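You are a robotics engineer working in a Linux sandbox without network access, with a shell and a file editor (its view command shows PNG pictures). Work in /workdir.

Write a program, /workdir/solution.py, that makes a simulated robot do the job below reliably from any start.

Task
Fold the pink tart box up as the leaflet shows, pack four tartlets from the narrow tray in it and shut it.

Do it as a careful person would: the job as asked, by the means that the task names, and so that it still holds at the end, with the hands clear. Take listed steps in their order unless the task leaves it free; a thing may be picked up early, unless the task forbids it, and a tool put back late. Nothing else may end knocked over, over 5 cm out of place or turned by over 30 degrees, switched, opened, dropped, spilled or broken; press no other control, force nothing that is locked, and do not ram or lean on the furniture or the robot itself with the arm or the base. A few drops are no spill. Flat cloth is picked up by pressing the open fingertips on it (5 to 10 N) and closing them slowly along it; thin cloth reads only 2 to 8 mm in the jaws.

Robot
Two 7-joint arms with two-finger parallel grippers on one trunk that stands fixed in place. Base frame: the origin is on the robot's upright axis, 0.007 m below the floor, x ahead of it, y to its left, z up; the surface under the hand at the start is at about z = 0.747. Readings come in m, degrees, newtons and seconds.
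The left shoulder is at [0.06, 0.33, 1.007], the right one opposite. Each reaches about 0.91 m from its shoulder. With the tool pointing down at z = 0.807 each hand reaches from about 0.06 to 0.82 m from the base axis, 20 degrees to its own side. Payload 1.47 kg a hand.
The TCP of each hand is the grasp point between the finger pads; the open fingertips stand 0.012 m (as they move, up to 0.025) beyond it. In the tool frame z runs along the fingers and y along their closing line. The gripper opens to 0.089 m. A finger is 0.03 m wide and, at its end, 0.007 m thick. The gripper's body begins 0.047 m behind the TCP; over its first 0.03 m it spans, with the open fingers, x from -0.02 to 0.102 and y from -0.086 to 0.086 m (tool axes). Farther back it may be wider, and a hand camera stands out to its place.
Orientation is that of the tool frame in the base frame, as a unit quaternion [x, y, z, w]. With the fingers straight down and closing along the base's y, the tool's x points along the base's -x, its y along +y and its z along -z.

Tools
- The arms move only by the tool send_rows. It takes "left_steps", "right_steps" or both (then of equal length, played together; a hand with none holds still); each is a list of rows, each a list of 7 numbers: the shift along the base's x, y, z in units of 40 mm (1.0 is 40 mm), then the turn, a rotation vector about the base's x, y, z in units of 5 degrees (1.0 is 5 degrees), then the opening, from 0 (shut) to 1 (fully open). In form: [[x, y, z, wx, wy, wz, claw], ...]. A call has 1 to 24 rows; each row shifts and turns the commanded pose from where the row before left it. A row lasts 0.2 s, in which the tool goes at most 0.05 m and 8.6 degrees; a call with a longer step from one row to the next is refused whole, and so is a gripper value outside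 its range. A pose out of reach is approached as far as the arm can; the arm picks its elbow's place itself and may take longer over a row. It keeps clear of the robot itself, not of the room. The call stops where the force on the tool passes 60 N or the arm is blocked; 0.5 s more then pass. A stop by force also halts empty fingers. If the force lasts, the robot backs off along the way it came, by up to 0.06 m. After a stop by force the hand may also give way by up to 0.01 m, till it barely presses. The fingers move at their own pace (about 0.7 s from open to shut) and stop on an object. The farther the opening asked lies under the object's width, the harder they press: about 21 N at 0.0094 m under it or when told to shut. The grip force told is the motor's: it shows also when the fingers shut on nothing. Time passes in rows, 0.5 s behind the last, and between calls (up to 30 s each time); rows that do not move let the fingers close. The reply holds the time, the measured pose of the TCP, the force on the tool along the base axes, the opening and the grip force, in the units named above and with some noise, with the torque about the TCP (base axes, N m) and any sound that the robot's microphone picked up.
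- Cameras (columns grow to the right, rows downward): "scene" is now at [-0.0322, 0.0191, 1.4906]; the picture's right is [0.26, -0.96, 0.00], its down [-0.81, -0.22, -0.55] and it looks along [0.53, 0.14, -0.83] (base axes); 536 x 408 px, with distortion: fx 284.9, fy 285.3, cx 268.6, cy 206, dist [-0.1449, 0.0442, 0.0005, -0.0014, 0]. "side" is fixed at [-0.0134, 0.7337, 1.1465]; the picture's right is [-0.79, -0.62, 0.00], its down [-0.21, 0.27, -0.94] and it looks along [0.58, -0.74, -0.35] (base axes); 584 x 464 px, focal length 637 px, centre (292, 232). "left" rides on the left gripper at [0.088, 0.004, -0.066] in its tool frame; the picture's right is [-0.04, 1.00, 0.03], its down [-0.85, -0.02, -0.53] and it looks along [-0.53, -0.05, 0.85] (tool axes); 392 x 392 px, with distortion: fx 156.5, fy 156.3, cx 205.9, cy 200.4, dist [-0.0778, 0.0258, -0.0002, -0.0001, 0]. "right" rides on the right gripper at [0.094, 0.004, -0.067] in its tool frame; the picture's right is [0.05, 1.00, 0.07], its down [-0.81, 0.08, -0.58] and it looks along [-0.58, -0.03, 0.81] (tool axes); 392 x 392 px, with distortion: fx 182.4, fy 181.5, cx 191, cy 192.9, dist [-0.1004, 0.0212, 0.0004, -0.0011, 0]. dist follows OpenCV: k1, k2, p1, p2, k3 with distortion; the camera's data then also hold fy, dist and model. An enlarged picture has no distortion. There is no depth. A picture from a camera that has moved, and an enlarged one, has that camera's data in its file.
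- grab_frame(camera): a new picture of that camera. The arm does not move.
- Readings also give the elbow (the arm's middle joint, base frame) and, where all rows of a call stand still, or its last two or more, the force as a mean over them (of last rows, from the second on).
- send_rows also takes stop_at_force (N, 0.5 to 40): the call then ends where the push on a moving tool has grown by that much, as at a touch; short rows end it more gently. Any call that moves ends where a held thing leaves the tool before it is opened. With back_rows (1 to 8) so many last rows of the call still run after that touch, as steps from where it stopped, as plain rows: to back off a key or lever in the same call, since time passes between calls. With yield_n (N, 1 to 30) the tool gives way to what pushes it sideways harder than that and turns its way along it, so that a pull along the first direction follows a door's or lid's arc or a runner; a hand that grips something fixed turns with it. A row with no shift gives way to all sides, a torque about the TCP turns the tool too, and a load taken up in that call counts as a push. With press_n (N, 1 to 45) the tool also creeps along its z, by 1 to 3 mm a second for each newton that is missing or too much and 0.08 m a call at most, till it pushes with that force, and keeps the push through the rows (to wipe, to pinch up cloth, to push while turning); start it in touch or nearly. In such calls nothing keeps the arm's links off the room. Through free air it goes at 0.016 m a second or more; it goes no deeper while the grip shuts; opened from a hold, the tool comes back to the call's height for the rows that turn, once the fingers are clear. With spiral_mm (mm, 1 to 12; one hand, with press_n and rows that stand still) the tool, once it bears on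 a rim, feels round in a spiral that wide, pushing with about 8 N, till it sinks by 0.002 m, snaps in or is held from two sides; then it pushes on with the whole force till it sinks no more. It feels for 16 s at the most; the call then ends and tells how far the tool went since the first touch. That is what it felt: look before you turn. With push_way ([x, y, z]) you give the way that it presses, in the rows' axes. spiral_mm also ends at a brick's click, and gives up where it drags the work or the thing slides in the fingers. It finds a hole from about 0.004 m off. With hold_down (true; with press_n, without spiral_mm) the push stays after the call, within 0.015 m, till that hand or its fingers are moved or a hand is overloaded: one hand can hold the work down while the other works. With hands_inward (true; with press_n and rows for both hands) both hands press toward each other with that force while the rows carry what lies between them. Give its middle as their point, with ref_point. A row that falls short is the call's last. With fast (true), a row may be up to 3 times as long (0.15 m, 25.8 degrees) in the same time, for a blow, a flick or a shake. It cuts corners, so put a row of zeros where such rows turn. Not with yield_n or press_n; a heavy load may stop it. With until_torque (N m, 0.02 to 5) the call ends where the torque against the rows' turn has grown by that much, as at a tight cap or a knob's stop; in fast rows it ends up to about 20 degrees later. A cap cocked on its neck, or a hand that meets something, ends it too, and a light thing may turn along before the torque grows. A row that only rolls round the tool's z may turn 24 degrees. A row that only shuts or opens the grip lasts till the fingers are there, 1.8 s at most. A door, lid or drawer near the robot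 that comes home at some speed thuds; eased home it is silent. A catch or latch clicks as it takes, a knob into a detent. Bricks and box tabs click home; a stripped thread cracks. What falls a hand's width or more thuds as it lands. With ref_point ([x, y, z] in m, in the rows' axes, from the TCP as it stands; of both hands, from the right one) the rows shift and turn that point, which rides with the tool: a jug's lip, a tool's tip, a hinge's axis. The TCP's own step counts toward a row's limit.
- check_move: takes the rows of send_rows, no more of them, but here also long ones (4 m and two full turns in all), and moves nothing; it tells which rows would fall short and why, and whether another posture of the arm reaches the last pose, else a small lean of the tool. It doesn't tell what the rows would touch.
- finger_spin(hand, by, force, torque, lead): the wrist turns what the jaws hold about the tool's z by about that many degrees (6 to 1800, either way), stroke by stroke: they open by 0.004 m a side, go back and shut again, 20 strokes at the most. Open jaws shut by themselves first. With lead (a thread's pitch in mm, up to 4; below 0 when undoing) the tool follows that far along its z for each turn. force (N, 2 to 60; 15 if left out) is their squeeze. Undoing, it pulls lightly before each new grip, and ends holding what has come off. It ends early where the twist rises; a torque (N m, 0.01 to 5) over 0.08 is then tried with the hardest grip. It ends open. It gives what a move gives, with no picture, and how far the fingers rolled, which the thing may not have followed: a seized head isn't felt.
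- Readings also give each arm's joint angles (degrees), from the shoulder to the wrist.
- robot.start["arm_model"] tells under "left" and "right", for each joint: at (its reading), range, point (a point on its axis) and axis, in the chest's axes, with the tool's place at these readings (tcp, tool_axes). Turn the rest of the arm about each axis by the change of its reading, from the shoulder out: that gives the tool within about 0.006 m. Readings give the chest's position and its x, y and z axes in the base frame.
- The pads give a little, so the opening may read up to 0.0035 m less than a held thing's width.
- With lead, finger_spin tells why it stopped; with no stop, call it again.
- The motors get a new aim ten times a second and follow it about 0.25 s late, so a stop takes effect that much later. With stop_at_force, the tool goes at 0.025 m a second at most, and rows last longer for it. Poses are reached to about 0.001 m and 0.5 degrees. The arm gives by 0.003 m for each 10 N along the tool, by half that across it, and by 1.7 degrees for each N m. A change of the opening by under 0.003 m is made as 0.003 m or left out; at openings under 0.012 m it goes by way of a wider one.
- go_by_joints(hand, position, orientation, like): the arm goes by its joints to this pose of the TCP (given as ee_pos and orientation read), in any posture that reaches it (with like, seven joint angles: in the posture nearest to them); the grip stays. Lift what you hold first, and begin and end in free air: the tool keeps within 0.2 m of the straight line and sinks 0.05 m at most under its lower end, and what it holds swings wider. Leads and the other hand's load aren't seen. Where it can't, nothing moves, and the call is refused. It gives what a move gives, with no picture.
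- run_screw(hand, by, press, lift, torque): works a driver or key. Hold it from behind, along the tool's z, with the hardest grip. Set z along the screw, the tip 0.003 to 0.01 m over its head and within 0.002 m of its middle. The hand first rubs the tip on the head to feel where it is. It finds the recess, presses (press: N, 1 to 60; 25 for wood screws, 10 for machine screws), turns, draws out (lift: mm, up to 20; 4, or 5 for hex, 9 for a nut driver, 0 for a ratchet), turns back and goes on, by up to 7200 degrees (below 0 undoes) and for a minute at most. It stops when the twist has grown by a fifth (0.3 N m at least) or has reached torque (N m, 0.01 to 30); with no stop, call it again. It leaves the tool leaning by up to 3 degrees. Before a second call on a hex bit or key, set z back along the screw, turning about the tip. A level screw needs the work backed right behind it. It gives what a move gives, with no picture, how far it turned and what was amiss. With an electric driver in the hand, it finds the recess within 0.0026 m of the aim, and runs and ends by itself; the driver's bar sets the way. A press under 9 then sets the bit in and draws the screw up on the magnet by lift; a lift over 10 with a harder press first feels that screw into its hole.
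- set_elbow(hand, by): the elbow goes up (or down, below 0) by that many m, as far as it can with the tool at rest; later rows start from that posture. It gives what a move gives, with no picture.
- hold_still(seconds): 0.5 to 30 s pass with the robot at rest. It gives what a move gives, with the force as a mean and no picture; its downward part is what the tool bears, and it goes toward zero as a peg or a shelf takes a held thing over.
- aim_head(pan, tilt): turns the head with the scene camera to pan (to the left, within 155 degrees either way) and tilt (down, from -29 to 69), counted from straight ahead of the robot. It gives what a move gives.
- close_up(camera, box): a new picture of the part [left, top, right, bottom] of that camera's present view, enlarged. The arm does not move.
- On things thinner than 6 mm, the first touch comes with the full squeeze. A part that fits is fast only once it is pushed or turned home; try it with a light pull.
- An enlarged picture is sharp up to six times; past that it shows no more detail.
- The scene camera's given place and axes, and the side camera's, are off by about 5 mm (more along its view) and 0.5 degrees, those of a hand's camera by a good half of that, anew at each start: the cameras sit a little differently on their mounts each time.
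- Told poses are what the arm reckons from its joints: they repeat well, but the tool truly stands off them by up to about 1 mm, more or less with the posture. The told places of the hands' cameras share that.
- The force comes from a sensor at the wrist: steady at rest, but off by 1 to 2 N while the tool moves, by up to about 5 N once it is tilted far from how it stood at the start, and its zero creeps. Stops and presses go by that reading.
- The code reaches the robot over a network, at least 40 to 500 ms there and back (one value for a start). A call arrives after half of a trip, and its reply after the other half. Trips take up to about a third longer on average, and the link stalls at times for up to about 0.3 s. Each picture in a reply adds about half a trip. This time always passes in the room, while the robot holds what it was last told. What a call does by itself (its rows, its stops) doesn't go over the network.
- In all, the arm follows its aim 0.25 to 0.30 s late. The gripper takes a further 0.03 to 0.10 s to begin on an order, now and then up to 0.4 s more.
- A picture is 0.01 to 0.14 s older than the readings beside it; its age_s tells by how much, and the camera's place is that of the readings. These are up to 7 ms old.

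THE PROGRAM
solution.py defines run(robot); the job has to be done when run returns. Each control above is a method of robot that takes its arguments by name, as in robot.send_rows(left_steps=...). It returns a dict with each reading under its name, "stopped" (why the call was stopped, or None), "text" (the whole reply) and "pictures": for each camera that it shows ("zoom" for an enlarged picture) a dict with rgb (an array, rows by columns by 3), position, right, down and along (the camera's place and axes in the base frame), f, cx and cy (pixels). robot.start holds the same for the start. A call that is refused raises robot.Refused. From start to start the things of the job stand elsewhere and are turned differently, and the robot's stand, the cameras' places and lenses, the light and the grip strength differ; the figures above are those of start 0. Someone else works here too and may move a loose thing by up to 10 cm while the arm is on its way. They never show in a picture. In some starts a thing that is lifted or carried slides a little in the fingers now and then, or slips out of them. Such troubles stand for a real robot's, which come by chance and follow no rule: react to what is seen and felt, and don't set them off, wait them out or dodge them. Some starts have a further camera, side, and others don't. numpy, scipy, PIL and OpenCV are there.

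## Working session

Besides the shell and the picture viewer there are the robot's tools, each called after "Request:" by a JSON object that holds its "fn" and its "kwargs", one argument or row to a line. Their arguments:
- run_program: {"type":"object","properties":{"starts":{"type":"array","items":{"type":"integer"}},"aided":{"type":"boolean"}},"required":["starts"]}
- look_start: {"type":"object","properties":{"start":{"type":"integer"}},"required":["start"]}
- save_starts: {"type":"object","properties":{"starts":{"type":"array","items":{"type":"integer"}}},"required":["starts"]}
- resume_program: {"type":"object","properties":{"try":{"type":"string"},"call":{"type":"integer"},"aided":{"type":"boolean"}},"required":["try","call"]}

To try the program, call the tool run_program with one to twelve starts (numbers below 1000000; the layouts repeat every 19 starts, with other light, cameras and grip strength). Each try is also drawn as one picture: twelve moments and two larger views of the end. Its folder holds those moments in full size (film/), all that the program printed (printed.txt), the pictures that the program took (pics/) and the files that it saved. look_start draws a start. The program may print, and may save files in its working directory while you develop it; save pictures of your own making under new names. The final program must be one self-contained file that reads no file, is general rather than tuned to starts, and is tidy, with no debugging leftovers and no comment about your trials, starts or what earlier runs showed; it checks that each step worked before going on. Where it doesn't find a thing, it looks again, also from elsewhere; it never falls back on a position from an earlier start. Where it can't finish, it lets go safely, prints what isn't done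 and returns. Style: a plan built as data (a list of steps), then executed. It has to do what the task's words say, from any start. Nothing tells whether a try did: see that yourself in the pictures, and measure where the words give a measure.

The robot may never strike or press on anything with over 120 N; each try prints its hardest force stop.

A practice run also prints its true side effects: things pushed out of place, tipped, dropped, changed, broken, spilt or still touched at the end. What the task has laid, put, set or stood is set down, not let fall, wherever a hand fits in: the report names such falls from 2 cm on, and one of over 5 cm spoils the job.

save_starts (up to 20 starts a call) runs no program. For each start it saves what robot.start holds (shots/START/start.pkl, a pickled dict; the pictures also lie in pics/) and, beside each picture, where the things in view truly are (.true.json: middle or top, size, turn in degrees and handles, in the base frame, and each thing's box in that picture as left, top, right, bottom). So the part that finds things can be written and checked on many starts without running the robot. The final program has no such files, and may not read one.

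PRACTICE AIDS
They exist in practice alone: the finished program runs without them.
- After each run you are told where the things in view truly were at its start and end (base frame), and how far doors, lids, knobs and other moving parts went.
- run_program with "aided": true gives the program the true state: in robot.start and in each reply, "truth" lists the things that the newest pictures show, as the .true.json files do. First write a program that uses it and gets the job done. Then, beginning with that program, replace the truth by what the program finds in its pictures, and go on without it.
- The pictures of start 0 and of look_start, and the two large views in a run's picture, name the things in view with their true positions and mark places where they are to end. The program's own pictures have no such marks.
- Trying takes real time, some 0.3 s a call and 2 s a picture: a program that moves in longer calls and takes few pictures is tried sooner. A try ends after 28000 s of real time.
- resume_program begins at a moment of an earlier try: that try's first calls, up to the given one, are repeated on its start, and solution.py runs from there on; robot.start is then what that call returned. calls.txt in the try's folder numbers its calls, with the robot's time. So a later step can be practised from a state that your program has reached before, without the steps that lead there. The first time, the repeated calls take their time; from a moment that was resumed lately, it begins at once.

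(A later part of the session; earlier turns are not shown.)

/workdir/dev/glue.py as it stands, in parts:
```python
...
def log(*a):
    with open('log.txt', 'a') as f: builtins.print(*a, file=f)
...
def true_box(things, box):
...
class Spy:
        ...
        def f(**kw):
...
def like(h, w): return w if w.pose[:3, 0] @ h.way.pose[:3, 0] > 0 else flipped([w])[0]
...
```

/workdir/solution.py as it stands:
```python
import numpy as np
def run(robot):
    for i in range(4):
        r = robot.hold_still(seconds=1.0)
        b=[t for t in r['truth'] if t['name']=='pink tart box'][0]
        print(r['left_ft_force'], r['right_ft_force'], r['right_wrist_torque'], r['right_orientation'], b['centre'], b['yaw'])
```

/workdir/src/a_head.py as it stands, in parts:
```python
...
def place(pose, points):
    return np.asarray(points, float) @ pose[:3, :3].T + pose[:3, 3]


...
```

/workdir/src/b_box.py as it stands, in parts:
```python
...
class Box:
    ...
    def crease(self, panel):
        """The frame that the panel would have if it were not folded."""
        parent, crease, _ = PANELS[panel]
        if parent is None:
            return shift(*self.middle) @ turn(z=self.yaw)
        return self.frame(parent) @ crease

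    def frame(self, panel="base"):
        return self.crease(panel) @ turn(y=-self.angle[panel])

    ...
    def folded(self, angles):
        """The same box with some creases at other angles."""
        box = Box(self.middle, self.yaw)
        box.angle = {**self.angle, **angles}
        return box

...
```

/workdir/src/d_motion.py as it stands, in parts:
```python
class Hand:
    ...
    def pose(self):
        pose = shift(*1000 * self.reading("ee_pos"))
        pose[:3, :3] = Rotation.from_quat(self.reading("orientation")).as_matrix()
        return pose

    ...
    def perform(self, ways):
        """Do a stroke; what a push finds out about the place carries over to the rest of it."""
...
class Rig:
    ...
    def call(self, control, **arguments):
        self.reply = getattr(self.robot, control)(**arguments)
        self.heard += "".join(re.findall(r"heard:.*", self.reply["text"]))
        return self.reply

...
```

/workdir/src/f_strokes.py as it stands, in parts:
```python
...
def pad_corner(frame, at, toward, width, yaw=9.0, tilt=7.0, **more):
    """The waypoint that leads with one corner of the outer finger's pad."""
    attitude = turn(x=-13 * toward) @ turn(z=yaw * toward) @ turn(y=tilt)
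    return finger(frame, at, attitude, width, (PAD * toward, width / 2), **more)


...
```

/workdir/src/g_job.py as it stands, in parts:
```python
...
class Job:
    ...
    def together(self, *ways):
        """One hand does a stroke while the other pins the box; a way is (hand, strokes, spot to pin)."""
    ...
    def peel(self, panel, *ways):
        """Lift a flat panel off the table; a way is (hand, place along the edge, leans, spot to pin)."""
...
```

```bash
cd /workdir && cat build.py dev/glue.py dev/off.py dev/p1.py dev/lay.py all.sh cl.sh ed.py
```

```text
"""build.py first last [run[:start]] [extra files]  -> solution.py for dev"""
import sys,glob,base64,pickle,os
first,last=int(sys.argv[1]),int(sys.argv[2])
rest=sys.argv[3:]
res=None
if first>0:
    r,_,s=rest.pop(0).partition(':')
    d=glob.glob(f'runs/{int(r):03d}_*start{s or "*"}')[0]; b=open(f'{d}/s{first-1:02d}.pkl','rb').read(); res=base64.b64encode(b).decode()
    print('resume',d[5:],pickle.loads(b)['n'])
src=''.join(open(f).read() for f in sorted(glob.glob('src/*.py')))
src+=open('dev/glue.py').read()
for f in rest: src+=open(f).read()
src+=f'\nFIRST,LAST,RESUME={first},{last},{res!r}\n'+os.environ.get('X','')+'\n'
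open('solution.py','w').write(src)
compile(src,'solution.py','exec')
import builtins, pickle, base64, time, traceback
from PIL import Image
np.set_printoptions(precision=1, suppress=True, linewidth=200)
def log(*a):
    with open('log.txt', 'a') as f: builtins.print(*a, file=f)
def true_name(n):
    n = n[14:].replace('right', 'near').replace('left', 'far').replace('lid wing', 'wing').replace('lid flap', 'flap')
    return n or 'base'
def true_box(things, box):
    ts = {true_name(t['name']): t for t in things if t['name'].startswith('pink tart box') and true_name(t['name']) in PANELS}
    for n, t in ts.items():
        if 'now' in t: box.angle[n] = t['now']
    if 'base' in ts:
        box.middle, box.yaw = 1000 * np.array(ts['base']['centre']), ts['base']['yaw'] % 360
        box.tilt = ts['base']['tilt']
    z = Box((0, 0, 0), 0); z.angle = box.angle
    a = np.array([place(z.frame(n), (PANELS[n].outline.max(0) + PANELS[n].outline.min(0)) / 2) for n in ts if 'wing' not in n and n not in ('lid', 'flap')])
    b = np.array([ts[n]['centre'] for n in ts if 'wing' not in n and n not in ('lid', 'flap')]) * 1000
    if len(a) > 3:
        ca, cb = [(p - p.mean(0))[:, :2] @ [1, 1j] for p in (a, b)]
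        box.yaw = np.degrees(np.angle(np.vdot(ca, cb))) % 360
        box.middle = (b - place(turn(z=box.yaw), a)).mean(0)
    return box
def short(box):
    return f"{box.middle.round(1)} {box.yaw:.1f} " + ' '.join(''.join(w[0] for w in k.split()) + f'={v:.0f}' for k, v in box.angle.items() if abs(v) > 0.5)
class Spy:
    def __init__(s, r, n): s.r = r; s.n = n; s.start = r.start; s.Refused = r.Refused; s.t = 0; s.peak = 0; s.seen = []
    def __getattr__(s, k):
        def f(**kw):
            s.n += 1
            try: r = getattr(s.r, k)(**kw)
            except s.r.Refused as e:
                log('  REFUSED', k, e); raise
            t0, s.t = s.t, r.get('t', s.t)
            if k in ('close_up', 'grab_frame'): s.seen = s.seen[-2:] + [r.get('truth', [])]
            for m in re.findall(r'[^\n]{0,50}(?:click|thud|sound|crack|snap|short|reach)[^\n]{0,60}', r.get('text', '')): log('  !', s.n, m)
            if r.get('stopped'): log('  STOP', r['stopped'])
            if 'left_ft_force' in r:
                with open('calls_log.txt', 'a') as fl:
                    builtins.print(s.n, k, len(kw.get('left_steps', kw.get('right_steps', []))), 'L' if 'left_steps' in kw or kw.get('hand') == 'left' else 'R', f'{s.t - t0:.1f}', *[x for h in ('left', 'right') for x in ((1000 * np.array(r[h + '_ee_pos'])).round(1), np.array(r[h + '_ft_force']), round(1000 * r[h + '_gripper_width'], 1))], file=fl)
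            return r
        return f
def snap(job, name, cam='side', at=(0, 60, 40), rad=260):
    if cam not in START_CAM:
        Image.fromarray(job.eyes.close_up(place(job.box.frame(), [at]), rad).rgb).save(name + '.png'); return dict(truth=job.rig.robot.seen[-1])
    c = START_CAM[cam]; p = place(job.box.frame(), at) / 1000 - c['position']; z = p @ c['along']
    u, v, k = c['cx'] + c['f'] * (p @ c['right']) / z, c['cy'] + c['f'] * (p @ c['down']) / z, rad / 1000 / z * c['f']; H, W = c['shape']
    r = job.rig.robot.close_up(camera=cam, box=[int(max(0, u - k)), int(max(0, v - k * H / W)), int(min(W, u + k)), int(min(H, v + k * H / W))])
    Image.fromarray(r['pictures']['zoom']['rgb']).save(name + '.png')
    return r
TRACE, TRACING, SHOTS = [], [], []
_go, _perform = Hand.go, Hand.perform
def traced_go(self, ways):
    if not (TRACING and getattr(self, 'busy', 0)): return _go(self, ways)
    job = TRACING[0]
    for w in ways:
        _go(self, [w]); b = true_box(self.rig.reply['truth'], job.box.folded({})); fr = job.box.frame()
        log('  ', self.rig.robot.n, self.name[0], place(np.linalg.inv(fr) @ self.pose, (0, 0, tip(self.width))).round(), f'w{self.width:.0f}', (fr[:3, :3].T @ (self.force - self.tare)).round(1), short(b))
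        if SHOTS: snap(job, f'a{self.rig.robot.n:04d}', *SHOTS)
def traced_perform(self, ways):
    self.busy = len(ways) > 3
    try: return _perform(self, ways)
    finally: self.busy = 0
Hand.go, Hand.perform = traced_go, traced_perform
def hsnap(job, name, hand, at, rad):
    c = job.rig.robot.grab_frame(camera=hand)['pictures'][hand]; p = place(job.box.frame(), at) / 1000 - c['position']; z = p @ c['along']
    x, y = (p @ c['right']) / z, (p @ c['down']) / z; q = 1 + c['dist'][0] * (x * x + y * y)
    u, v, k = c['cx'] + c['f'] * x * q, c['cy'] + c['f'] * y * q, rad / 1000 / z * c['f']; H, W = c['rgb'].shape[:2]
    r = job.rig.robot.close_up(camera=hand, box=[int(max(0, u - k)), int(max(0, v - k)), int(min(W, u + k)), int(min(H, v + k))])
    Image.fromarray(r['pictures']['zoom']['rgb']).save(name + '.png')
def say(job, h, tag=''):
    b = true_box(job.rig.reply['truth'], job.box.folded({})); fr = job.box.frame()
    log(tag, job.rig.robot.n, place(np.linalg.inv(fr) @ h.pose, (0, 0, tip(h.width))).round(1), f'w{h.width:.1f} g{h.reading("finger_force"):.0f}', (fr[:3, :3].T @ (h.force - h.tare)).round(1), short(b))
def like(h, w): return w if w.pose[:3, 0] @ h.way.pose[:3, 0] > 0 else flipped([w])[0]
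STEP, TRUE = [0], [None]
def thin(v): return {k: x for k, x in v.__dict__.items() if k not in ('pink', 'yellow')}
def thick(d):
    v = View(dict(rgb=d['rgb'], position=(0, 0, 0), right=(1, 0, 0), down=(0, 1, 0), along=(0, 0, 1), f=1, cx=0, cy=0), 0, None); v.__dict__.update(d); return v
def record(eyes, views, guess, box, unsure, share):
    spy = eyes.rig.robot; things = sum(spy.seen, []); tb = true_box(things, box.folded({})) if things else box
    pk = lambda b: (b.middle.copy(), b.yaw, dict(b.angle))
    pickle.dump(dict(views=[thin(v) for v in views], guess=pk(guess), box=pk(box), true=pk(tb), unsure=unsure, step=STEP[0], things=things, errors=eyes.errors), open(f'look{spy.n:04d}.pkl', 'wb'))
    e = np.r_[box.middle - tb.middle, (box.yaw - tb.yaw + 180) % 360 - 180]
    off = ' '.join(''.join(w[0] for w in k.split()) + f'={v:.0f}/{tb.angle[k]:.0f}' for k, v in box.angle.items() if abs(v - tb.angle[k]) > 5 or k in unsure)
    if unsure or np.abs(e).max() > 2 or share < 0.8: log(f'  look {spy.n} {share:.2f}', e, off)
    if CHEAT: box.angle.update({k: tb.angle[k] for k in unsure})
CHEAT = False
def print(*a): log('TROUBLE', *a)
def state(job):
    rig = job.rig
    return dict(box=(job.box.middle, job.box.yaw, job.box.angle), job={k: v for k, v in job.__dict__.items() if k not in ('rig', 'eyes', 'box', 'pinned')},
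                held=rig.holder and (rig.holder.name, job.pinned[0], [tuple(w[:2]) for w in job.pinned[1]]), eyes={k: v for k, v in job.eyes.__dict__.items() if k not in ('rig', 'wide')}, wide=thin(job.eyes.wide),
                rig={k: rig.__dict__[k] for k in ('table', 'things', 'card', 'wall')}, ways=[tuple(h.way[:2]) for h in (rig.left, rig.right)], model=MODEL, cam=START_CAM, reply={k: v for k, v in rig.reply.items() if k not in ('pictures', 'truth')}, n=rig.robot.n)
def run(robot):
    global MODEL, START_CAM
    st = RESUME and pickle.loads(base64.b64decode(RESUME))
    MODEL = st['model'] if st else robot.start['arm_model']; robot.start['arm_model'] = MODEL
    START_CAM = st['cam'] if st else {k: {**{a: b for a, b in c.items() if a != 'rgb'}, 'shape': c['rgb'].shape[:2]} for k, c in robot.start['pictures'].items()}
    spy = Spy(robot, st['n'] if st else 0)
    if st:
        spy.start = spy.hold_still(seconds=0.5); spy.start['arm_model'] = MODEL
    job = Job(spy); rig = job.rig
    if st:
        job.box = Box(*st['box'][:2]); job.box.angle = st['box'][2]; job.__dict__.update(st['job']); job.eyes.__dict__.update(st['eyes']); rig.__dict__.update(st['rig']); job.eyes.wide = thick(st['wide'])
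        rig.left.way, rig.right.way = [Way(*w) for w in st['ways']]
        if st['held']: rig.holder, job.pinned = getattr(rig, st['held'][0]), (st['held'][1], [Way(*w) for w in st['held'][2]])
    t0 = time.time()
    try:
        for i, step in list(enumerate(PLAN))[FIRST:LAST + 1]:
            TRACING[:] = [job] if i in TRACE else []
            STEP[0] = i; name = step.name; ok = do_step(job, step); TRACING.clear()
            snap(job, f'a{i:02d}')
            log(f'== {i} {name} {ok} t={spy.t:.0f} real={time.time() - t0:.0f} call={spy.n}', short(job.box))
            pickle.dump(state(job), open(f's{i:02d}.pkl', 'wb'))
            if not ok: break
        if 'extra' in globals(): extra(job)
    except Exception as e:
        log("" if isinstance(e, Trouble) else traceback.format_exc()[-700:]); snap(job, 'a99')
"""offline helpers: exec the sources with a kinematic fake robot"""
import glob, pickle, builtins, time
exec(''.join(open(f).read() for f in sorted(glob.glob('/workdir/src/*.py'))))
np.set_printoptions(precision=1, suppress=True, linewidth=200)
log = print
class Fake:
    Refused = RuntimeError
    def __init__(s, n=0):
        s.start = pickle.load(open(f'/workdir/shots/{n}/start.pkl', 'rb')); s.r = dict(s.start); s.t = 0; s.trail = []
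        s.arm = {h: Arm(s.start['arm_model'][h], np.round(s.start['chest position'], 3)) for h in ('left', 'right')}
    def put(s, h, q):
        T = s.arm[h].forward(q[None])[0][0]
        s.r = dict(s.r, stopped=None, text='', **{h + '_joint angles': q, h + '_ee_pos': T[:3, 3] / 1000, h + '_orientation': Rotation.from_matrix(T[:3, :3]).as_quat()})
    def send_rows(s, **kw):
        for h in ('left', 'right'):
            for row in kw.get(h + '_steps', []):
                q = np.array(s.r[h + '_joint angles'], float); T = s.arm[h].forward(q[None])[0][0]
                G = turn(*5 * np.array(row[3:6])) @ T; G[:3, 3] = T[:3, 3] + 40 * np.array(row[:3])
                s.put(h, s.arm[h].solve(q[None], G, 20)[0][0]); s.r[h + '_gripper_width'] = row[6] * OPEN / 1000; s.t += .2
        return s.r
    def go_by_joints(s, hand, like, **kw): s.put(hand, np.array(like)); s.t += 2.5; return s.r
    def hold_still(s, seconds): s.t += seconds; return s.r
Hand.perform = lambda self, ways: self.go(ways)

class Still:
    def __init__(s, rig): s.rig = rig
    def follow(s, box, unsure=(), learn=False): return box
    def tartlets(s, hand=None): return s.job.tartlets
def load(run, step, start=0):
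    global Eyes
    st = pickle.load(open(f'/workdir/runs/{run:03d}_start{start}/s{step:02d}.pkl', 'rb')); f = Fake(start % 19); keep, Eyes = Eyes, Still
    job = Job(f); Eyes = keep; rig = job.rig; f.r.update(st.get('reply', {})); rig.reply = f.r; job.eyes.job = job
    job.box = Box(*st['box'][:2]); job.box.angle = st['box'][2]; job.__dict__.update(st['job']); rig.__dict__.update(st['rig'])
    rig.left.way, rig.right.way = [Way(*w) for w in st['ways']]
    if st['held']: rig.holder, job.pinned = getattr(rig, st['held'][0]), (st['held'][1], [Way(*w) for w in st['held'][2]])
    return job, rig, f
def worst(a, b):
    d = np.linalg.norm(a[..., :, None, :3] - b[..., None, :, :3], axis=-1) - a[..., :, None, 3] - b[..., None, :, 3]
    return round(float(d.min())), [int(i) for i in np.unravel_index(d.argmin(), d.shape)]
def why(rig, hand, makers):
    for k, make in enumerate(makers):
        for flip in (0, 1):
            ways = ways_of(make, flip)
            q = np.array([hand.joints] + [(j1, -10, j3, 120, j5, 70, 0) for j1, j3, j5 in product((-20, 30, 80), (-50, 0, 50), (-70, 0, 70))], float)
            q = (hand.arm.solve(q, ways[0].pose, 60)[0] + 180) % 360 - 180; V = []
            for w in ways:
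                q, miss = hand.arm.solve(q, w.pose, 12); b = hand.arm.balls(q, w.width)[:, 2:-4]; x, y, z, r = np.moveaxis(b, -1, 0)
                V.append([np.where(miss > 1, -miss, 99), hand.arm.slack(q) - 5, (z - r - rig.table).min(1), (y - r - rig.wall).min(1), (np.hypot(x + 60, y) - 90 - r).min(1), gap(b, rig.things)])
            V = np.array(V); m = V.min(0); i = m.min(0).argmax()
            print('      ', hand.name, k, flip, *[f'{n}={m[j, i]:.0f}@{V[:, j, i].argmin()}' for j, n in enumerate('reach slack table wall mast things'.split()) if m[j, i] < 15])
def explain(on=True):
    keep = Rig.options
    def options(self, hand, makers):
        o = keep(self, hand, makers); self.asked = getattr(self, 'asked', [])[-7:] + [(hand, makers, len(o))]; return o
    Rig.options = options
"""offline planner test: p1.py run start [first step]"""
import sys
exec(open('/workdir/dev/off.py').read())
explain()
def chain(job,rig,f,first,verbose=True):
    global log
    out=[]; log=(lambda *a: print('   ',*a)) if verbose else (lambda *a: None)
    Hand.grip_gently=lambda s: 48.
    for i,(name,act,args,_) in list(enumerate(PLAN))[first:]:
        t=time.time(); rig.asked=[]; seen=[]
        if verbose: log=lambda *a: seen.append(a) or len(seen)>1 or a[0]!='pairs' or print('   ',*a)
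        try:
            if act is Job.pack:
                k=np.argmin(job.packed()); act(job,*args); S=place(job.box.frame(),SLOTS)
                job.tartlets[np.argmax(np.where(apart(job.tartlets,S)>13,job.tartlets[:,0],0))]=S[k]+22*UP
            else: act(job,*args)
            if verbose: print(i,name,f'{time.time()-t:.1f}s',job.box.middle.round(),round(job.box.yaw))
        except Trouble as e:
            out.append(f'{i}:{e}'); 
            if verbose:
                print(i,name,'TROUBLE',e)
                for h,m,n in rig.asked:
                    if len(m[0]())>1: print('    ',h.name,n,len(m[0]())); why(rig,h,m) if n<4 else 0
    return out
if __name__=='__main__':
    first=int(sys.argv[3]) if len(sys.argv)>3 else 1
    for s in sys.argv[2].split(','):
        job,rig,f=load(int(sys.argv[1]),first-1,int(s)); b=job.box
        print(s,chain(job,rig,f,first,',' not in sys.argv[2]),b.middle.round(),round(b.yaw),'->',job.box.middle.round(),round(job.box.yaw),flush=True)
exec(open('/workdir/dev/off.py').read())
import json
from PIL import Image
def layout(n):
    st=pickle.load(open(f'/workdir/shots/{n}/start.pkl','rb')); T={}
    for f in glob.glob(f'/workdir/shots/{n}/pics/*.true.json'):
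        d=json.load(open(f))
        for t in (d if isinstance(d,list) else d['things']): T[t['name'],str(t.get('centre'))]=t
    b=[t for t in T.values() if t['name']=='pink tart box'][0]
    return st,list(T.values()),Box(1000*np.array(b['centre']),b['yaw']%360)
if __name__=='__main__':
    ims=[]
    for n in range(19):
        st,T,box=layout(n); v=View(st['pictures']['scene'],0,np.zeros((0,4)))
        x,y=np.mgrid[900:150:-4.,450:-750:-4.]; g=np.stack([x,y,0*x+box.middle[2]],-1)
        im=sample(v.rgb,v.project(g),0); cv2.putText(im,str(n),(3,180),0,.5,(255,255,0)); cv2.drawMarker(im,(int(470/4),int(390/4)),(0,0,255),0,8)
        ims.append(im)
    ims.append(0*im); Image.fromarray(np.vstack([np.hstack(ims[i:i+4]) for i in range(0,20,4)])).save('v/m.png')
N=${1:-$(ls -d runs/* | tail -1 | cut -c6-8)}
for r in $(ls -dv runs/${N}_start${S:-*}); do echo "#### $r"; grep -vE "${G:-^pairs|^grip|STOP.*left the tool}" $r/log.txt | sed -E 's/  +/ /g; s/\[ /[/g; s/ \]/]/g; s/(^==.*\] [0-9.]+) .*/\1/' | cut -c1-${W:-170} | tail -${T:-80}; done
R=$(ls -d runs/* | tail -1); awk -v a=${1:-0} -v b=${2:-9999} '$1>=a && $1<=b' $R/calls_log.txt | sed 's/  */ /g; s/send_rows/r/; s/go_by_joints 0/J/; s/hold_still 0 R/H/; s/\[ /[/g; s/ \]/]/g' | cut -c1-150
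def sub(f,*pairs):
    f=f if '/' in f else __import__('glob').glob(f'/workdir/src/{f}*')[0]
    s=open(f).read()
    for a,b in zip(pairs[::2],pairs[1::2]):
        assert s.count(a)==1,(f,s.count(a),a)
        s=s.replace(a,b)
    open(f,'w').write(s)
def fn(f,start,end,new):
    f=f if '/' in f else __import__('glob').glob(f'/workdir/src/{f}*')[0]
    s=open(f).read(); i=s.index(start); j=s.index(end,i+1) if end else len(s)
    open(f,'w').write(s[:i]+new+s[j:])
```

```bash
cd /workdir && X="CHEAT=True;TRIES=2" python3 build.py 3 12 59:12
```

```text
resume 059_start12 107
```

Request:
{"fn": "resume_program", "kwargs": {
  "try": "059_start12",
  "call": 107,
  "aided": true
}}

```text
start 12: the program ran to its end; ended at 234 s after 73 calls; force stops 0; side effects: party box is still touched; picture: runs/060_start12/film.png
truly, at the start (base frame, m): pink tart box middle [0.527, -0.195, 0.74], turned -175.0 degrees; tartlet middle [0.478, 0.125, 0.755], turned -68.0 degrees; pink tart box inside top [0.527, -0.197, 0.741], turned -175.0 degrees; tartlet middle [0.616, 0.15, 0.755], turned 0.0 degrees; tartlet middle [0.533, 0.156, 0.755], turned -179.0 degrees; tartlet middle [0.711, 0.155, 0.755], turned -173.0 degrees; pink tart box front wall middle [0.517, -0.079, 0.74], turned to -0.0 degrees (shut 90.0, open 0.0); pink tart box right front ear middle [0.405, -0.089, 0.74], turned to -0.0 degrees (shut 90.0, open 0.0); pink tart box wall top middle [0.514, -0.05, 0.74], turned to -0.0 degrees (shut 90.0, open 0.0); pink tart box right side middle [0.414, -0.205, 0.74], turned to -0.0 degrees (shut 90.0, open 0.0); pink tart box inner wall middle [0.512, -0.021, 0.74], turned to -0.0 degrees (shut 90.0, open 0.0); pump barrel middle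 [0.498, 0.242, 0.765], turned -75.0 degrees; pink tart box left front ear middle [0.629, -0.07, 0.74], turned to -0.0 degrees (shut 90.0, open 0.0); pink tart box left side middle [0.64, -0.186, 0.74], turned to -0.0 degrees (shut 90.0, open 0.0); pink tart box back wall middle [0.537, -0.312, 0.74], turned to -0.0 degrees (shut 90.0, open 0.0); pink tart box right back ear middle [0.424, -0.321, 0.74], turned to 0.0 degrees (shut 90.0, open 0.0)
truly, at the end (base frame, m): pink tart box middle [0.475, -0.178, 0.74], turned -178.0 degrees; tartlet middle [0.478, 0.125, 0.755], turned -68.0 degrees; pink tart box inside top [0.475, -0.179, 0.741], turned -178.0 degrees; tartlet middle [0.616, 0.15, 0.755], turned 0.0 degrees; tartlet middle [0.533, 0.156, 0.755], turned -179.0 degrees; tartlet middle [0.711, 0.155, 0.755], turned -173.0 degrees; pink tart box right side middle [0.387, -0.181, 0.767], turned to 84.6 degrees (shut 90.0, open 0.0); pink tart box left side middle [0.588, -0.174, 0.74], turned to 0.0 degrees (shut 90.0, open 0.0); pink tart box left front ear middle [0.584, -0.057, 0.74], turned to 0.0 degrees (shut 90.0, open 0.0); pink tart box front wall middle [0.471, -0.061, 0.74], turned to 0.0 degrees (shut 90.0, open 0.0); pink tart box right front ear middle [0.377, -0.065, 0.766], turned to -11.7 degrees (shut 90.0, open 0.0); pink tart box right back ear middle [0.385, -0.297, 0.766], turned to -11.7 degrees (shut 90.0, open 0.0); pink tart box back wall middle [0.479, -0.294, 0.74], turned to 0.1 degrees (shut 90.0, open 0.0); pink tart box left back ear middle [0.592, -0.29, 0.74], turned to 0.0 degrees (shut 90.0, open 0.0); pink tart box wall top middle [0.47, -0.032, 0.74], turned to 0.0 degrees (shut 90.0, open 0.0); pink tart box inner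 wall middle [0.469, -0.003, 0.74], turned to 0.0 degrees (shut 90.0, open 0.0)
truly, parts that move: pink tart box front wall turns from 90 (shut) to 0 (open) degrees: -0 at the start, -0 to -0 on the way, 0 at the end; pink tart box right front ear turns from 90 (shut) to 0 (open) degrees: -0 at the start, -27.7 to -0 on the way, -11.7 at the end; pink tart box wall top turns from 90 (shut) to 0 (open) degrees: -0 at the start, -0 to -0 on the way, 0 at the end; pink tart box right side turns from 90 (shut) to 0 (open) degrees: -0 at the start, -0 to 150.1 on the way, 84.6 at the end; pink tart box inner wall turns from 90 (shut) to 0 (open) degrees: -0 at the start, -0 to -0 on the way, 0 at the end; pink tart box left front ear turns from 90 (shut) to 0 (open) degrees: -0 at the start, -0 to -0 on the way, 0 at the end; pink tart box left side turns from 90 (shut) to 0 (open) degrees: -0 at the start, -0 to -0 on the way, 0 at the end; pink tart box back wall turns from 90 (shut) to 0 (open) degrees: -0 at the start, -0.2 to 0.1 on the way, 0.1 at the end
```

```bash
cd /workdir && bash all.sh
```

```text
#### runs/060_start12
load 18.0 [-0.9 2.2 33.3]
load 2.5 [0. 0.2 0.]
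TROUBLE raise the far side: the right hand does not feel the card
 look 141 0.97 [-0.2 1.4 0.5 -0.1] fs=1/0
load 4.0 [-0.4 -0.8 8.6]
load 18.0 [0.6 2.5 34.8]
load 2.5 [0.2 0.2 0.2]
TROUBLE raise the far side: the right hand does not feel the card
== 3 raise the far side False t=233 real=120 call=180 [479.2 -173. 740.4] 182.1
```

```bash
cd /workdir && bash cl.sh 116 140; cat runs/060_start12/log.txt | head; ls runs/060_start12 runs/060_start12/film
```

```text
118 r 11 L 4.2 [454.8 -172.5 756.9] [1.4 1.2 20.9] 89.2 [621.5 -156.3 852.5] [-0.5 -0.2 0.2] 49.9
119 r 1 L 1.0 [455. -172.8 756.8] [-1.6 3.1 26.3] 89.2 [621.4 -156.2 852.6] [-0.4 0. 0.1] 49.9
120 r 1 L 1.0 [455.1 -172.7 756.7] [-1.6 3.3 31.1] 89.5 [621.3 -156.2 852.6] [-0.3 -0.2 0.3] 49.9
121 r 1 L 1.0 [455.2 -171.8 756.5] [-1.1 2.9 33.5] 89.5 [621.3 -156.2 852.6] [-0.4 -0.1 0.2] 49.9
122 r 1 L 1.1 [455.2 -171. 756.4] [-1.1 2.5 33.6] 90.0 [621.3 -156.2 852.6] [-0.4 -0.1 0.3] 49.9
126 r 11 R 4.2 [455.3 -170.8 756.3] [-1.1 2.7 33.3] 90.0 [621.5 -158. 767.4] [-1.2 -0.7 2.3] 49.9
127 r 1 R 1.0 [455.3 -170.8 756.3] [-1. 2.6 33.3] 90.0 [621.6 -158. 767.2] [-0.8 -0.5 3.3] 49.9
128 r 7 R 2.2 [452.7 -171.4 755.9] [-4.3 2.3 32.6] 90.0 [612.8 -159.6 766.7] [8.6 0.2 0.2] 51.6
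129 r 1 R 0.9 [452.6 -171.3 755.9] [-4.4 2.2 32.7] 90.0 [612.7 -159.6 766.6] [7.5 -0.2 2.3] 51.6
130 r 1 R 1.0 [452.1 -171.7 756.1] [-5.1 2.6 32.9] 90.0 [611.8 -159.6 766.2] [9.9 -0.5 1.3] 52.0
131 r 1 R 1.0 [452. -171.8 756.] [-5.4 3.1 33.5] 90.0 [611.8 -159.7 766.3] [7.5 0.5 3.5] 51.6
132 r 1 R 1.0 [451.9 -171.8 756.] [-5.3 3.1 33.2] 90.0 [611.6 -159.7 766.2] [9.1 0.5 2.9] 51.6
133 r 7 R 2.4 [452.1 -172. 755.9] [-4.6 2.1 32.6] 90.5 [601.7 -158.9 782.5] [-0.4 0.2 0.3] 49.9
134 H 1.7 [452.2 -172. 755.8] [-4.5 1.9 32.3] 90.5 [601.9 -158.9 782.7] [-0.4 0.1 0.3] 49.9
135 r 4 R 2.4 [452.4 -171.9 755.8] [-4.1 1.9 32.1] 90.5 [607.1 -173.1 845.4] [-0.3 0.1 0.3] 58.0
136 r 3 L 1.4 [454.5 -172.2 839.] [-0.1 0.1 -0.2] 88.8 [607.7 -173.4 845.1] [-0.3 0.1 0.3] 58.0
137 r 1 R 1.8 [454.5 -172.2 839.] [0. 0. 0.2] 88.8 [606.8 -173.1 845.9] [-0.6 0.3 0.4] 58.0
138 r 1 L 1.0 [454.4 -173.4 842.1] [-0.3 0.1 0.1] 88.8 [606.8 -173.1 846.] [-0.7 0.3 0.5] 58.0
pairs 3.1 right (-20, 56, 0, 88.7, 90) [  59.   34.   -3.   96.  -23.   43. -106.] [11. 31.  2. 95. 15. 57. 93.] gap 42.0
load 18.0 [-0.9  2.2 33.3]
load 2.5 [0.  0.2 0. ]
TROUBLE raise the far side: the right hand does not feel the card
  STOP stopped in row 3 (left hand): the held thing left the tool; the commanded pose is now the measured one
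  look 141 0.97 [-0.2  1.4  0.5 -0.1] fs=1/0
load 4.0 [-0.4 -0.8  8.6]
pairs 2.1 right (-20, 56, 0, 88.7, 90) [  61.   32.   -4.   98.  -23.   42. -103.] [ 11.  27.   3. 101.  15.  55.  93.] gap 42.0
load 18.0 [ 0.6  2.5 34.8]
load 2.5 [0.2 0.2 0.2]
runs/060_start12:
a03.png
calls.txt
calls_log.txt
film
film.png
log.txt
look0117.pkl
look0125.pkl
look0141.pkl
look0148.pkl
look0153.pkl
look0161.pkl
look0170.pkl
pics
printed.txt
s03.pkl
solution.py

runs/060_start12/film:
00_56s.png
01_71s.png
02_83s.png
03_96s.png
04_110s.png
05_130s.png
06_138s.png
07_154s.png
08_172s.png
09_193s.png
10_215s.png
11_234s.png
```

View /workdir/runs/060_start12/film.png

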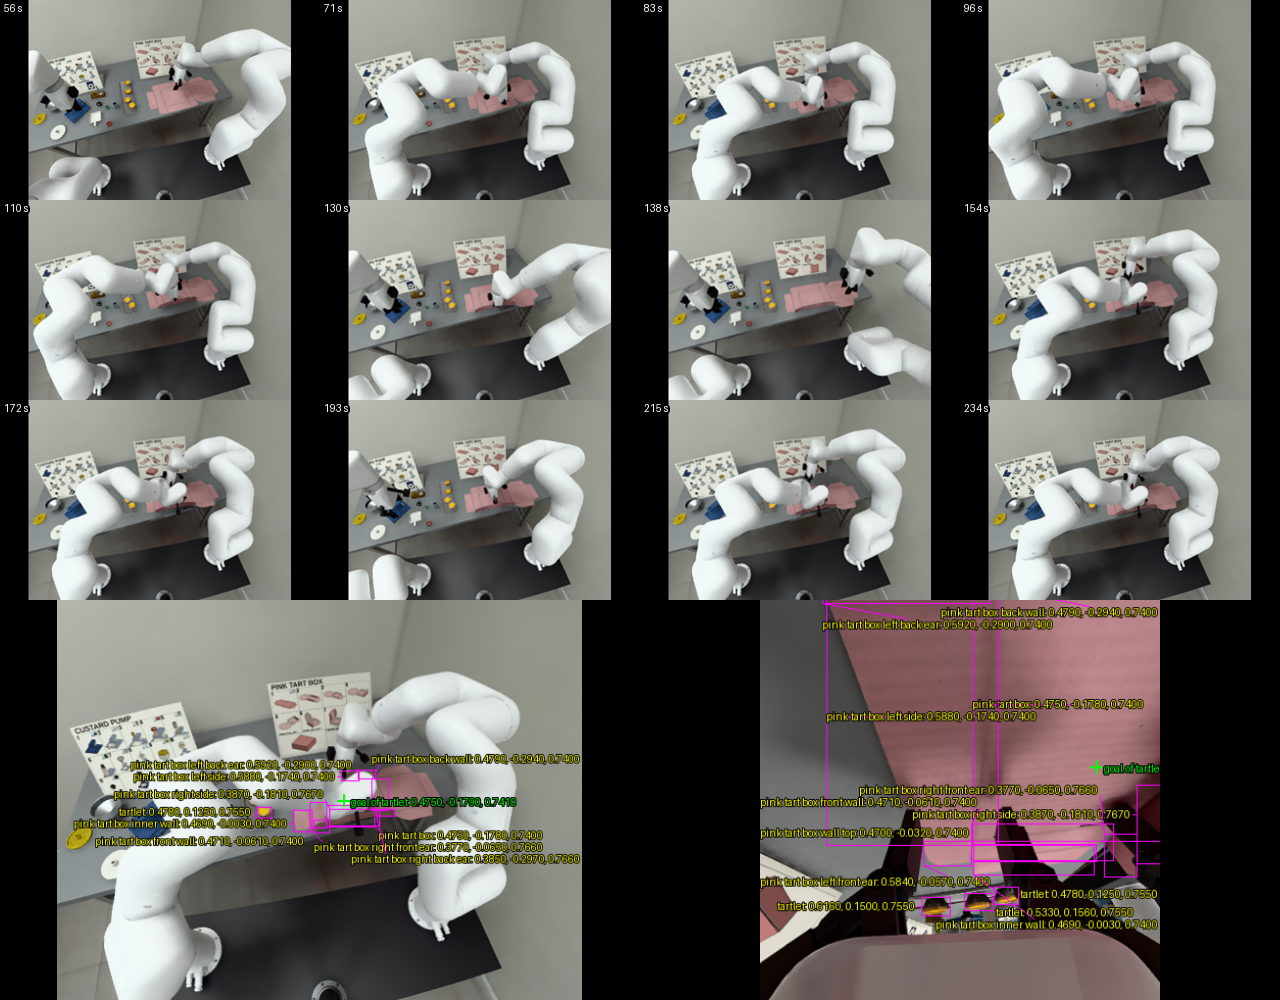

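```bash
cd /workdir && X="CHEAT=True;TRIES=1;TRACE=[3]" python3 build.py 3 3 59:12; cat dev/x.py
```

```text
resume 059_start12 107
def extra(job):
    rig=job.rig; h=rig.left; P='near side'
    job.together((h,[lambda: fold_up(job.box,P,157,0,-1)[:2]],(-56,0,OPEN,90)))
    def NT():
        b=true_box(rig.reply['truth'],job.box.folded({})); f=b.frame(P)[:3,:3].T@(h.force-h.tare); return b.angle[P],f[0],-f[2]
    for lean,yaw,tilt,w in ((13,9,2,OPEN),(13,9,3,50),(13,0,3.5,OPEN),(13,-4,4.5,OPEN),(0,0,3.5,OPEN),(4,3,3.5,OPEN),(25,9,-.5,OPEN),(13,30,-3,OPEN)):
      for mode in ('slip','flip'):
        job.box=true_box(rig.reply['truth'],job.box); fr=job.box.crease(P)
        def way(angle,out,up=0.,**m): return like(h,finger(fr,arc(54+out,angle,-10)+up*UP,turn(x=lean)@turn(z=-yaw)@turn(y=tilt),w,(-PAD,w/2),**m))
        h.go([way(0,5,10)]); rig.call('hold_still',seconds=.5)
        force=4.3 if mode=='slip' else 5; bite=.65*force
        try: f=h.perform([way(0,5,-1.5,pace=CREEP,push=Push(-3.6*UP,1.)),way(0,-bite,-1.5,pace=CREEP/2,push=Push(-force*fr[:3,0]-2.8*UP,.8,12,True))])
        except Trouble as e: log(e); continue
        z0=h.pose[2,3]; out=[]
        for a,more in ([(a,0) for a in (4,6,8,9.5,11,12.5)] if mode=='slip' else [(5+.4*m,m) for m in np.arange(0,17,2)]):
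            h.go([moved(way(a,-bite-more,-1.5),f)]); an,N,T=NT()
            if N<1: out.append('X'); break
            out.append(f"{an:.1f}/{h.pose[2,3]-z0-54*sin(an):.1f}({N:.1f},{T:.1f})")
        log(lean,yaw,tilt,round(w),mode,' '.join(out[:1]+out[1:][-3:]))
        h.go([moved(way(a,8),f)])
```

Request:
{"fn": "resume_program", "kwargs": {
  "try": "059_start12",
  "call": 107,
  "aided": true
}}

```text
start 12: the program ran to its end; ended at 221 s after 70 calls; force stops 0; side effects: party box is still touched; picture: runs/061_start12/film.png
truly, at the start (base frame, m): pink tart box middle [0.527, -0.195, 0.74], turned -175.0 degrees; tartlet middle [0.478, 0.125, 0.755], turned -68.0 degrees; pink tart box inside top [0.527, -0.197, 0.741], turned -175.0 degrees; tartlet middle [0.616, 0.15, 0.755], turned 0.0 degrees; tartlet middle [0.533, 0.156, 0.755], turned -179.0 degrees; tartlet middle [0.711, 0.155, 0.755], turned -173.0 degrees; pink tart box front wall middle [0.517, -0.079, 0.74], turned to -0.0 degrees (shut 90.0, open 0.0); pink tart box right front ear middle [0.405, -0.089, 0.74], turned to -0.0 degrees (shut 90.0, open 0.0); pink tart box wall top middle [0.514, -0.05, 0.74], turned to -0.0 degrees (shut 90.0, open 0.0); pink tart box right side middle [0.414, -0.205, 0.74], turned to -0.0 degrees (shut 90.0, open 0.0); pink tart box inner wall middle [0.512, -0.021, 0.74], turned to -0.0 degrees (shut 90.0, open 0.0); pump barrel middle [0.498, 0.242, 0.765], turned -75.0 degrees; pink tart box left front ear middle [0.629, -0.07, 0.74], turned to -0.0 degrees (shut 90.0, open 0.0); pink tart box left side middle [0.64, -0.186, 0.74], turned to -0.0 degrees (shut 90.0, open 0.0); pink tart box back wall middle [0.537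, -0.312, 0.74], turned to -0.0 degrees (shut 90.0, open 0.0); pink tart box right back ear middle [0.424, -0.321, 0.74], turned to 0.0 degrees (shut 90.0, open 0.0)
truly, at the end (base frame, m): pink tart box middle [0.498, -0.176, 0.74], turned -178.0 degrees; tartlet middle [0.478, 0.125, 0.755], turned -68.0 degrees; pink tart box inside top [0.498, -0.177, 0.741], turned -178.0 degrees; tartlet middle [0.616, 0.15, 0.755], turned 0.0 degrees; tartlet middle [0.533, 0.156, 0.755], turned -179.0 degrees; tartlet middle [0.711, 0.155, 0.755], turned -173.0 degrees; pink tart box right side middle [0.41, -0.179, 0.767], turned to 84.7 degrees (shut 90.0, open 0.0); pink tart box left side middle [0.586, -0.172, 0.767], turned to 85.9 degrees (shut 90.0, open 0.0); pink tart box right front ear middle [0.4, -0.063, 0.766], turned to -11.7 degrees (shut 90.0, open 0.0); pink tart box front wall middle [0.494, -0.059, 0.74], turned to 0.0 degrees (shut 90.0, open 0.0); pink tart box left back ear middle [0.595, -0.288, 0.767], turned to -10.0 degrees (shut 90.0, open 0.0); pink tart box right back ear middle [0.408, -0.294, 0.766], turned to -11.7 degrees (shut 90.0, open 0.0); pink tart box back wall middle [0.503, -0.292, 0.74], turned to 0.0 degrees (shut 90.0, open 0.0); pink tart box wall top middle [0.493, -0.03, 0.74], turned to 0.0 degrees (shut 90.0, open 0.0); pink tart box left front ear middle [0.587, -0.056, 0.767], turned to -10.0 degrees (shut 90.0, open 0.0); pink tart box inner wall middle [0.492, -0.001, 0.74], turned to -0.0 degrees (shut 90.0, open 0.0)
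truly, parts that move: pink tart box front wall turns from 90 (shut) to 0 (open) degrees: -0 at the start, -0 to -0 on the way, 0 at the end; pink tart box right front ear turns from 90 (shut) to 0 (open) degrees: -0 at the start, -11.7 to -0 on the way, -11.7 at the end; pink tart box wall top turns from 90 (shut) to 0 (open) degrees: -0 at the start, -0 to -0 on the way, 0 at the end; pink tart box right side turns from 90 (shut) to 0 (open) degrees: -0 at the start, -0 to 86.3 on the way, 84.7 at the end; pink tart box inner wall turns from 90 (shut) to 0 (open) degrees: -0 at the start, -0 to -0 on the way, -0 at the end; pink tart box left front ear turns from 90 (shut) to 0 (open) degrees: -0 at the start, -26.2 to -0 on the way, -10 at the end; pink tart box left side turns from 90 (shut) to 0 (open) degrees: -0 at the start, -0 to 148.7 on the way, 85.9 at the end; pink tart box back wall turns from 90 (shut) to 0 (open) degrees: -0 at the start, -0.1 to -0 on the way, 0 at the end
```

```bash
cd /workdir && bash all.sh
```

```text
#### runs/061_start12
load 18.0 [-0.7 1.5 32.7]
 126 r [-121. -15. 90.] w50 [0. 0.1 -0.1] [500.4 -173.1 739.8] 182.2 ns=85 nfe=-12 nbe=-12
 127 r [-120. -15. 15.] w50 [-0.2 0.1 0.2] [500.4 -173.2 739.8] 182.2 ns=85 nfe=-12 nbe=-12
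 128 r [-120. -14. 4.] w50 [0.4 0.7 3.] [500.5 -173.2 739.8] 182.2 ns=85 nfe=-12 nbe=-12
 129 r [-116. -15. 4.] w50 [-1.9 0.1 2.8] [500.6 -173.2 739.8] 182.2 ns=85 nfe=-12 nbe=-12
 130 r [-112. -14. 4.] w52 [-9.1 0.2 0.3] [498.1 -174.3 739.8] 182.1 ns=85 nfe=-12 nbe=-12
 131 r [-112. -14. 4.] w52 [-9.6 0.7 1.4] [497.6 -174.5 739.8] 182.2 ns=85 nfe=-12 nbe=-12
 132 r [-111. -13. 8.] w52 [-9.1 0.5 0.1] [497.5 -174.6 739.8] 182.2 ns=85 fs=5 nfe=-12 nbe=-12
 133 r [-110. -13. 12.] w52 [-9.1 0.4 -0.2] [497.3 -174.6 739.8] 182.2 ns=85 fs=9 nfe=-12 nbe=-12
 134 r [-109. -13. 16.] w52 [-8.3 0.4 -0.2] [497.4 -174.7 739.8] 182.2 ns=85 fs=13 nfe=-12 nbe=-12
 135 r [-108. -13. 20.] w52 [-9. 0.4 0.3] [497.3 -174.8 739.8] 182.2 ns=85 fs=17 nfe=-12 nbe=-12
 136 r [-107. -13. 24.] w52 [-8.4 0.8 1.2] [497.2 -174.8 739.8] 182.1 ns=85 fs=22 nfe=-12 nbe=-12
load 2.5 [8.2 -0.5 1.3]
 138 r [-100. -15. 25.] w50 [-0.2 -0.2 0.3] [497.3 -174.9 739.9] 182.1 ns=85 fs=6 nfe=-12 nbe=-12
 139 r [-99. -14. 29.] w50 [-0. -0.2 0.1] [497.4 -174.9 739.9] 182.1 ns=85 fs=6 nfe=-12 nbe=-12
 140 r [-98. -15. 32.] w50 [-0.2 -0.2 0.] [497.5 -175. 739.9] 182.1 ns=85 fs=6 nfe=-12 nbe=-12
 141 r [-94. -15. 36.] w50 [-0.1 0. 0.] [497.6 -175. 739.9] 182.2 ns=85 fs=6 nfe=-12 nbe=-12
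 143 r [-107. -14. 48.] w50 [-0.1 -0.1 0.1] [497.6 -175. 739.9] 182.2 ns=85 fs=6 nfe=-12 nbe=-12
 144 r [-107. -14. 94.] w50 [-0. -0.4 0.] [497.8 -175. 739.9] 182.2 ns=85 fs=6 nfe=-12 nbe=-12
 look 147 0.98 [-0. 1. 0.5 -0.1] fs=7/6
 152 r [-125. 23. 96.] w50 [-0.1 0.2 -0.1] [498. -175.1 739.9] 182.2 ns=85 fs=6 nfe=-12 nbe=-12
 153 r [-126. 23. 11.] w50 [-0.2 0. -0.2] [498. -175.1 739.9] 182.2 ns=85 fs=6 nfe=-12 nbe=-12
 154 r [-116. 23. 13.] w51 [-4.6 -0.3 0.6] [498.1 -175.2 739.9] 182.2 ns=85 fs=9 nfe=-12 nbe=-12
 155 r [-115. 23. 21.] w51 [-5.3 -0. 0.1] [498.1 -175.2 739.8] 182.1 ns=85 fs=18 nfe=-12 nbe=-12
 156 r [-112. 23. 29.] w49 [-6.6 0.4 0.2] [497.9 -175.2 739.8] 182.1 ns=85 fs=27 nfe=-12 nbe=-12
 157 r [-111. 24. 35.] w44 [-6.7 0.6 1.5] [497.9 -175.4 739.8] 182.0 ns=85 fs=35 nfe=-12 nbe=-12
 158 r [-109. 24. 39.] w37 [-5.8 0.5 1.7] [498. -175.6 739.9] 182.1 ns=85 fs=43 nfe=-12 nbe=-12
 159 r [-104. 24. 40.] w31 [-3.9 0.3 1.4] [498. -175.6 739.8] 182.1 ns=85 fs=54 nfe=-12 nbe=-12
 160 r [-100. 24. 41.] w24 [-2.9 -0.1 0.7] [498. -175.6 739.7] 182.0 ns=85 fs=63 nfe=-12 nbe=-12
 161 r [-92. 24. 41.] w22 [-2.3 -0.3 0.7] [498.1 -175.6 739.8] 182.1 ns=85 fs=73 nfe=-12 nbe=-12
 162 r [-84. 25. 42.] w22 [-2.4 -0.1 0.2] [498.1 -175.5 739.8] 182.1 ns=85 fs=82 nfe=-12 nbe=-12
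 163 r [-76. 24. 44.] w22 [-2.3 0.9 -0.8] [498.1 -175.7 739.8] 182.0 ns=85 fs=94 nfe=-12 nbe=-12
 164 r [-68. 24. 43.] w22 [-2.2 -0.3 0.7] [498.1 -175.6 739.7] 182.0 ns=85 fs=104 nfe=-12 nbe=-12
 165 r [-60. 25. 39.] w22 [-2. 0.1 0.2] [498.3 -175.7 739.8] 182.0 ns=85 fs=117 nfe=-12 nbe=-12
 166 r [-53. 24. 36.] w22 [-2.2 1. 0.4] [498.2 -175.6 739.8] 182.0 ns=85 fs=129 nfe=-12 nbe=-12
 167 r [-48. 24. 30.] w22 [-2. 0.6 3.4] [498.3 -175.6 739.8] 182.0 ns=85 fs=140 nfe=-12 nbe=-12 ffe=-4 fbe=-4
 168 r [-46. 24. 26.] w22 [-2.5 0.7 7.7] [498.3 -175.6 739.8] 182.1 ns=85 fs=146 nfe=-12 nbe=-12 ffe=-17 fbe=-17
load 2.5 [1.7 -0.5 6.3]
 170 r [-51. 24. 36.] w22 [-0.7 -0.2 0.3] [498.2 -175.6 739.8] 182.0 ns=85 fs=131 nfe=-12 nbe=-12 ffe=-10 fbe=-10
 171 r [-67. 24. 45.] w22 [-0.2 -0.2 0.1] [498.2 -175.6 739.7] 182.0 ns=85 fs=105 nfe=-12 nbe=-12 ffe=-10 fbe=-10
 172 r [-86. 24. 46.] w21 [0. 0. -0.1] [498.2 -175.5 739.8] 182.0 ns=85 fs=86 nfe=-12 nbe=-12 ffe=-10 fbe=-10
 173 r [-88. 25. 89.] w21 [0.2 -0. -0.1] [498.2 -175.5 739.8] 182.0 ns=85 fs=86 nfe=-12 nbe=-12 ffe=-10 fbe=-10
 look 176 0.97 [-0.4 1.2 0.5 0.] fs=86/86
== 3 raise the far side True t=219 real=130 call=177 [497.7 -174.3 740.4] 182.0
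```

```bash
cd /workdir && cat > dev/x.py <<'EOF'
def extra(job):
    rig=job.rig; h=rig.right; P='far side'
    job.together((h,[lambda: peel(job.box,P,0,-1,10)[:2]],(56,0,OPEN,90)))
    def st():
        b=true_box(rig.reply['truth'],job.box.folded({})); F=b.frame(P); f=F[:3,:3].T@(h.force-h.tare)
        c=place(np.linalg.inv(F)@h.pose,[(x*PAD,y*h.width/2,tip(h.width)) for x in (1,-1) for y in (1,-1)]); c=c[c[:,0]>45]; c=c[c[:,2].argmin()]
        return f"{b.angle[P]:.1f}:h{c[2]:.1f} r{c[0]:.1f} t{np.degrees(np.arcsin(abs(h.pose[2,1]))):.1f} ({f[0]:.1f},{-f[2]:.1f})|",f[0]
    for yaw,tilt,w,press,bite in ((2,4,50,3.5,8),(2,4,50,9,8),(2,4,50,15,8),(2,2.5,84,3.5,8),(2,2.5,84,9,8),(2,4,50,3.5,12),(2,4,50,9,12)):
        job.box=true_box(rig.reply['truth'],job.box); fr=job.box.crease(P)
        def way(angle,out,up=0.,**m): return like(h,pad_corner(fr,arc(54+out,angle,0)+up*UP,-1,w,yaw,tilt,**m))
        h.go([way(0,5,10)]); rig.call('hold_still',seconds=.5); out=[]
        h.perform([way(0,4,-1.5,pace=CREEP,push=Push(-3.6*UP,.7,3))]); dz=h.way.pose[2,3]-way(0,4).pose[2,3]; out.append(st()[0])
        more=-.45*(press-3.5)
        for a,o,u in ((0,-2,0),(0,-2,more),(0,-bite,more-1),(4,-bite,1),(7,-bite,1),(7,-bite,1),(7,-bite,1)):
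            h.go([way(a,o,dz+u,pace=CREEP/2)]); s,n=st(); out.append(s)
        log(yaw,tilt,w,press,bite,' '.join(out))
        h.go([way(7,8)])
EOF
X="CHEAT=True;TRIES=1" python3 build.py 3 2 59:12 dev/x.py
```

```text
resume 059_start12 107
```

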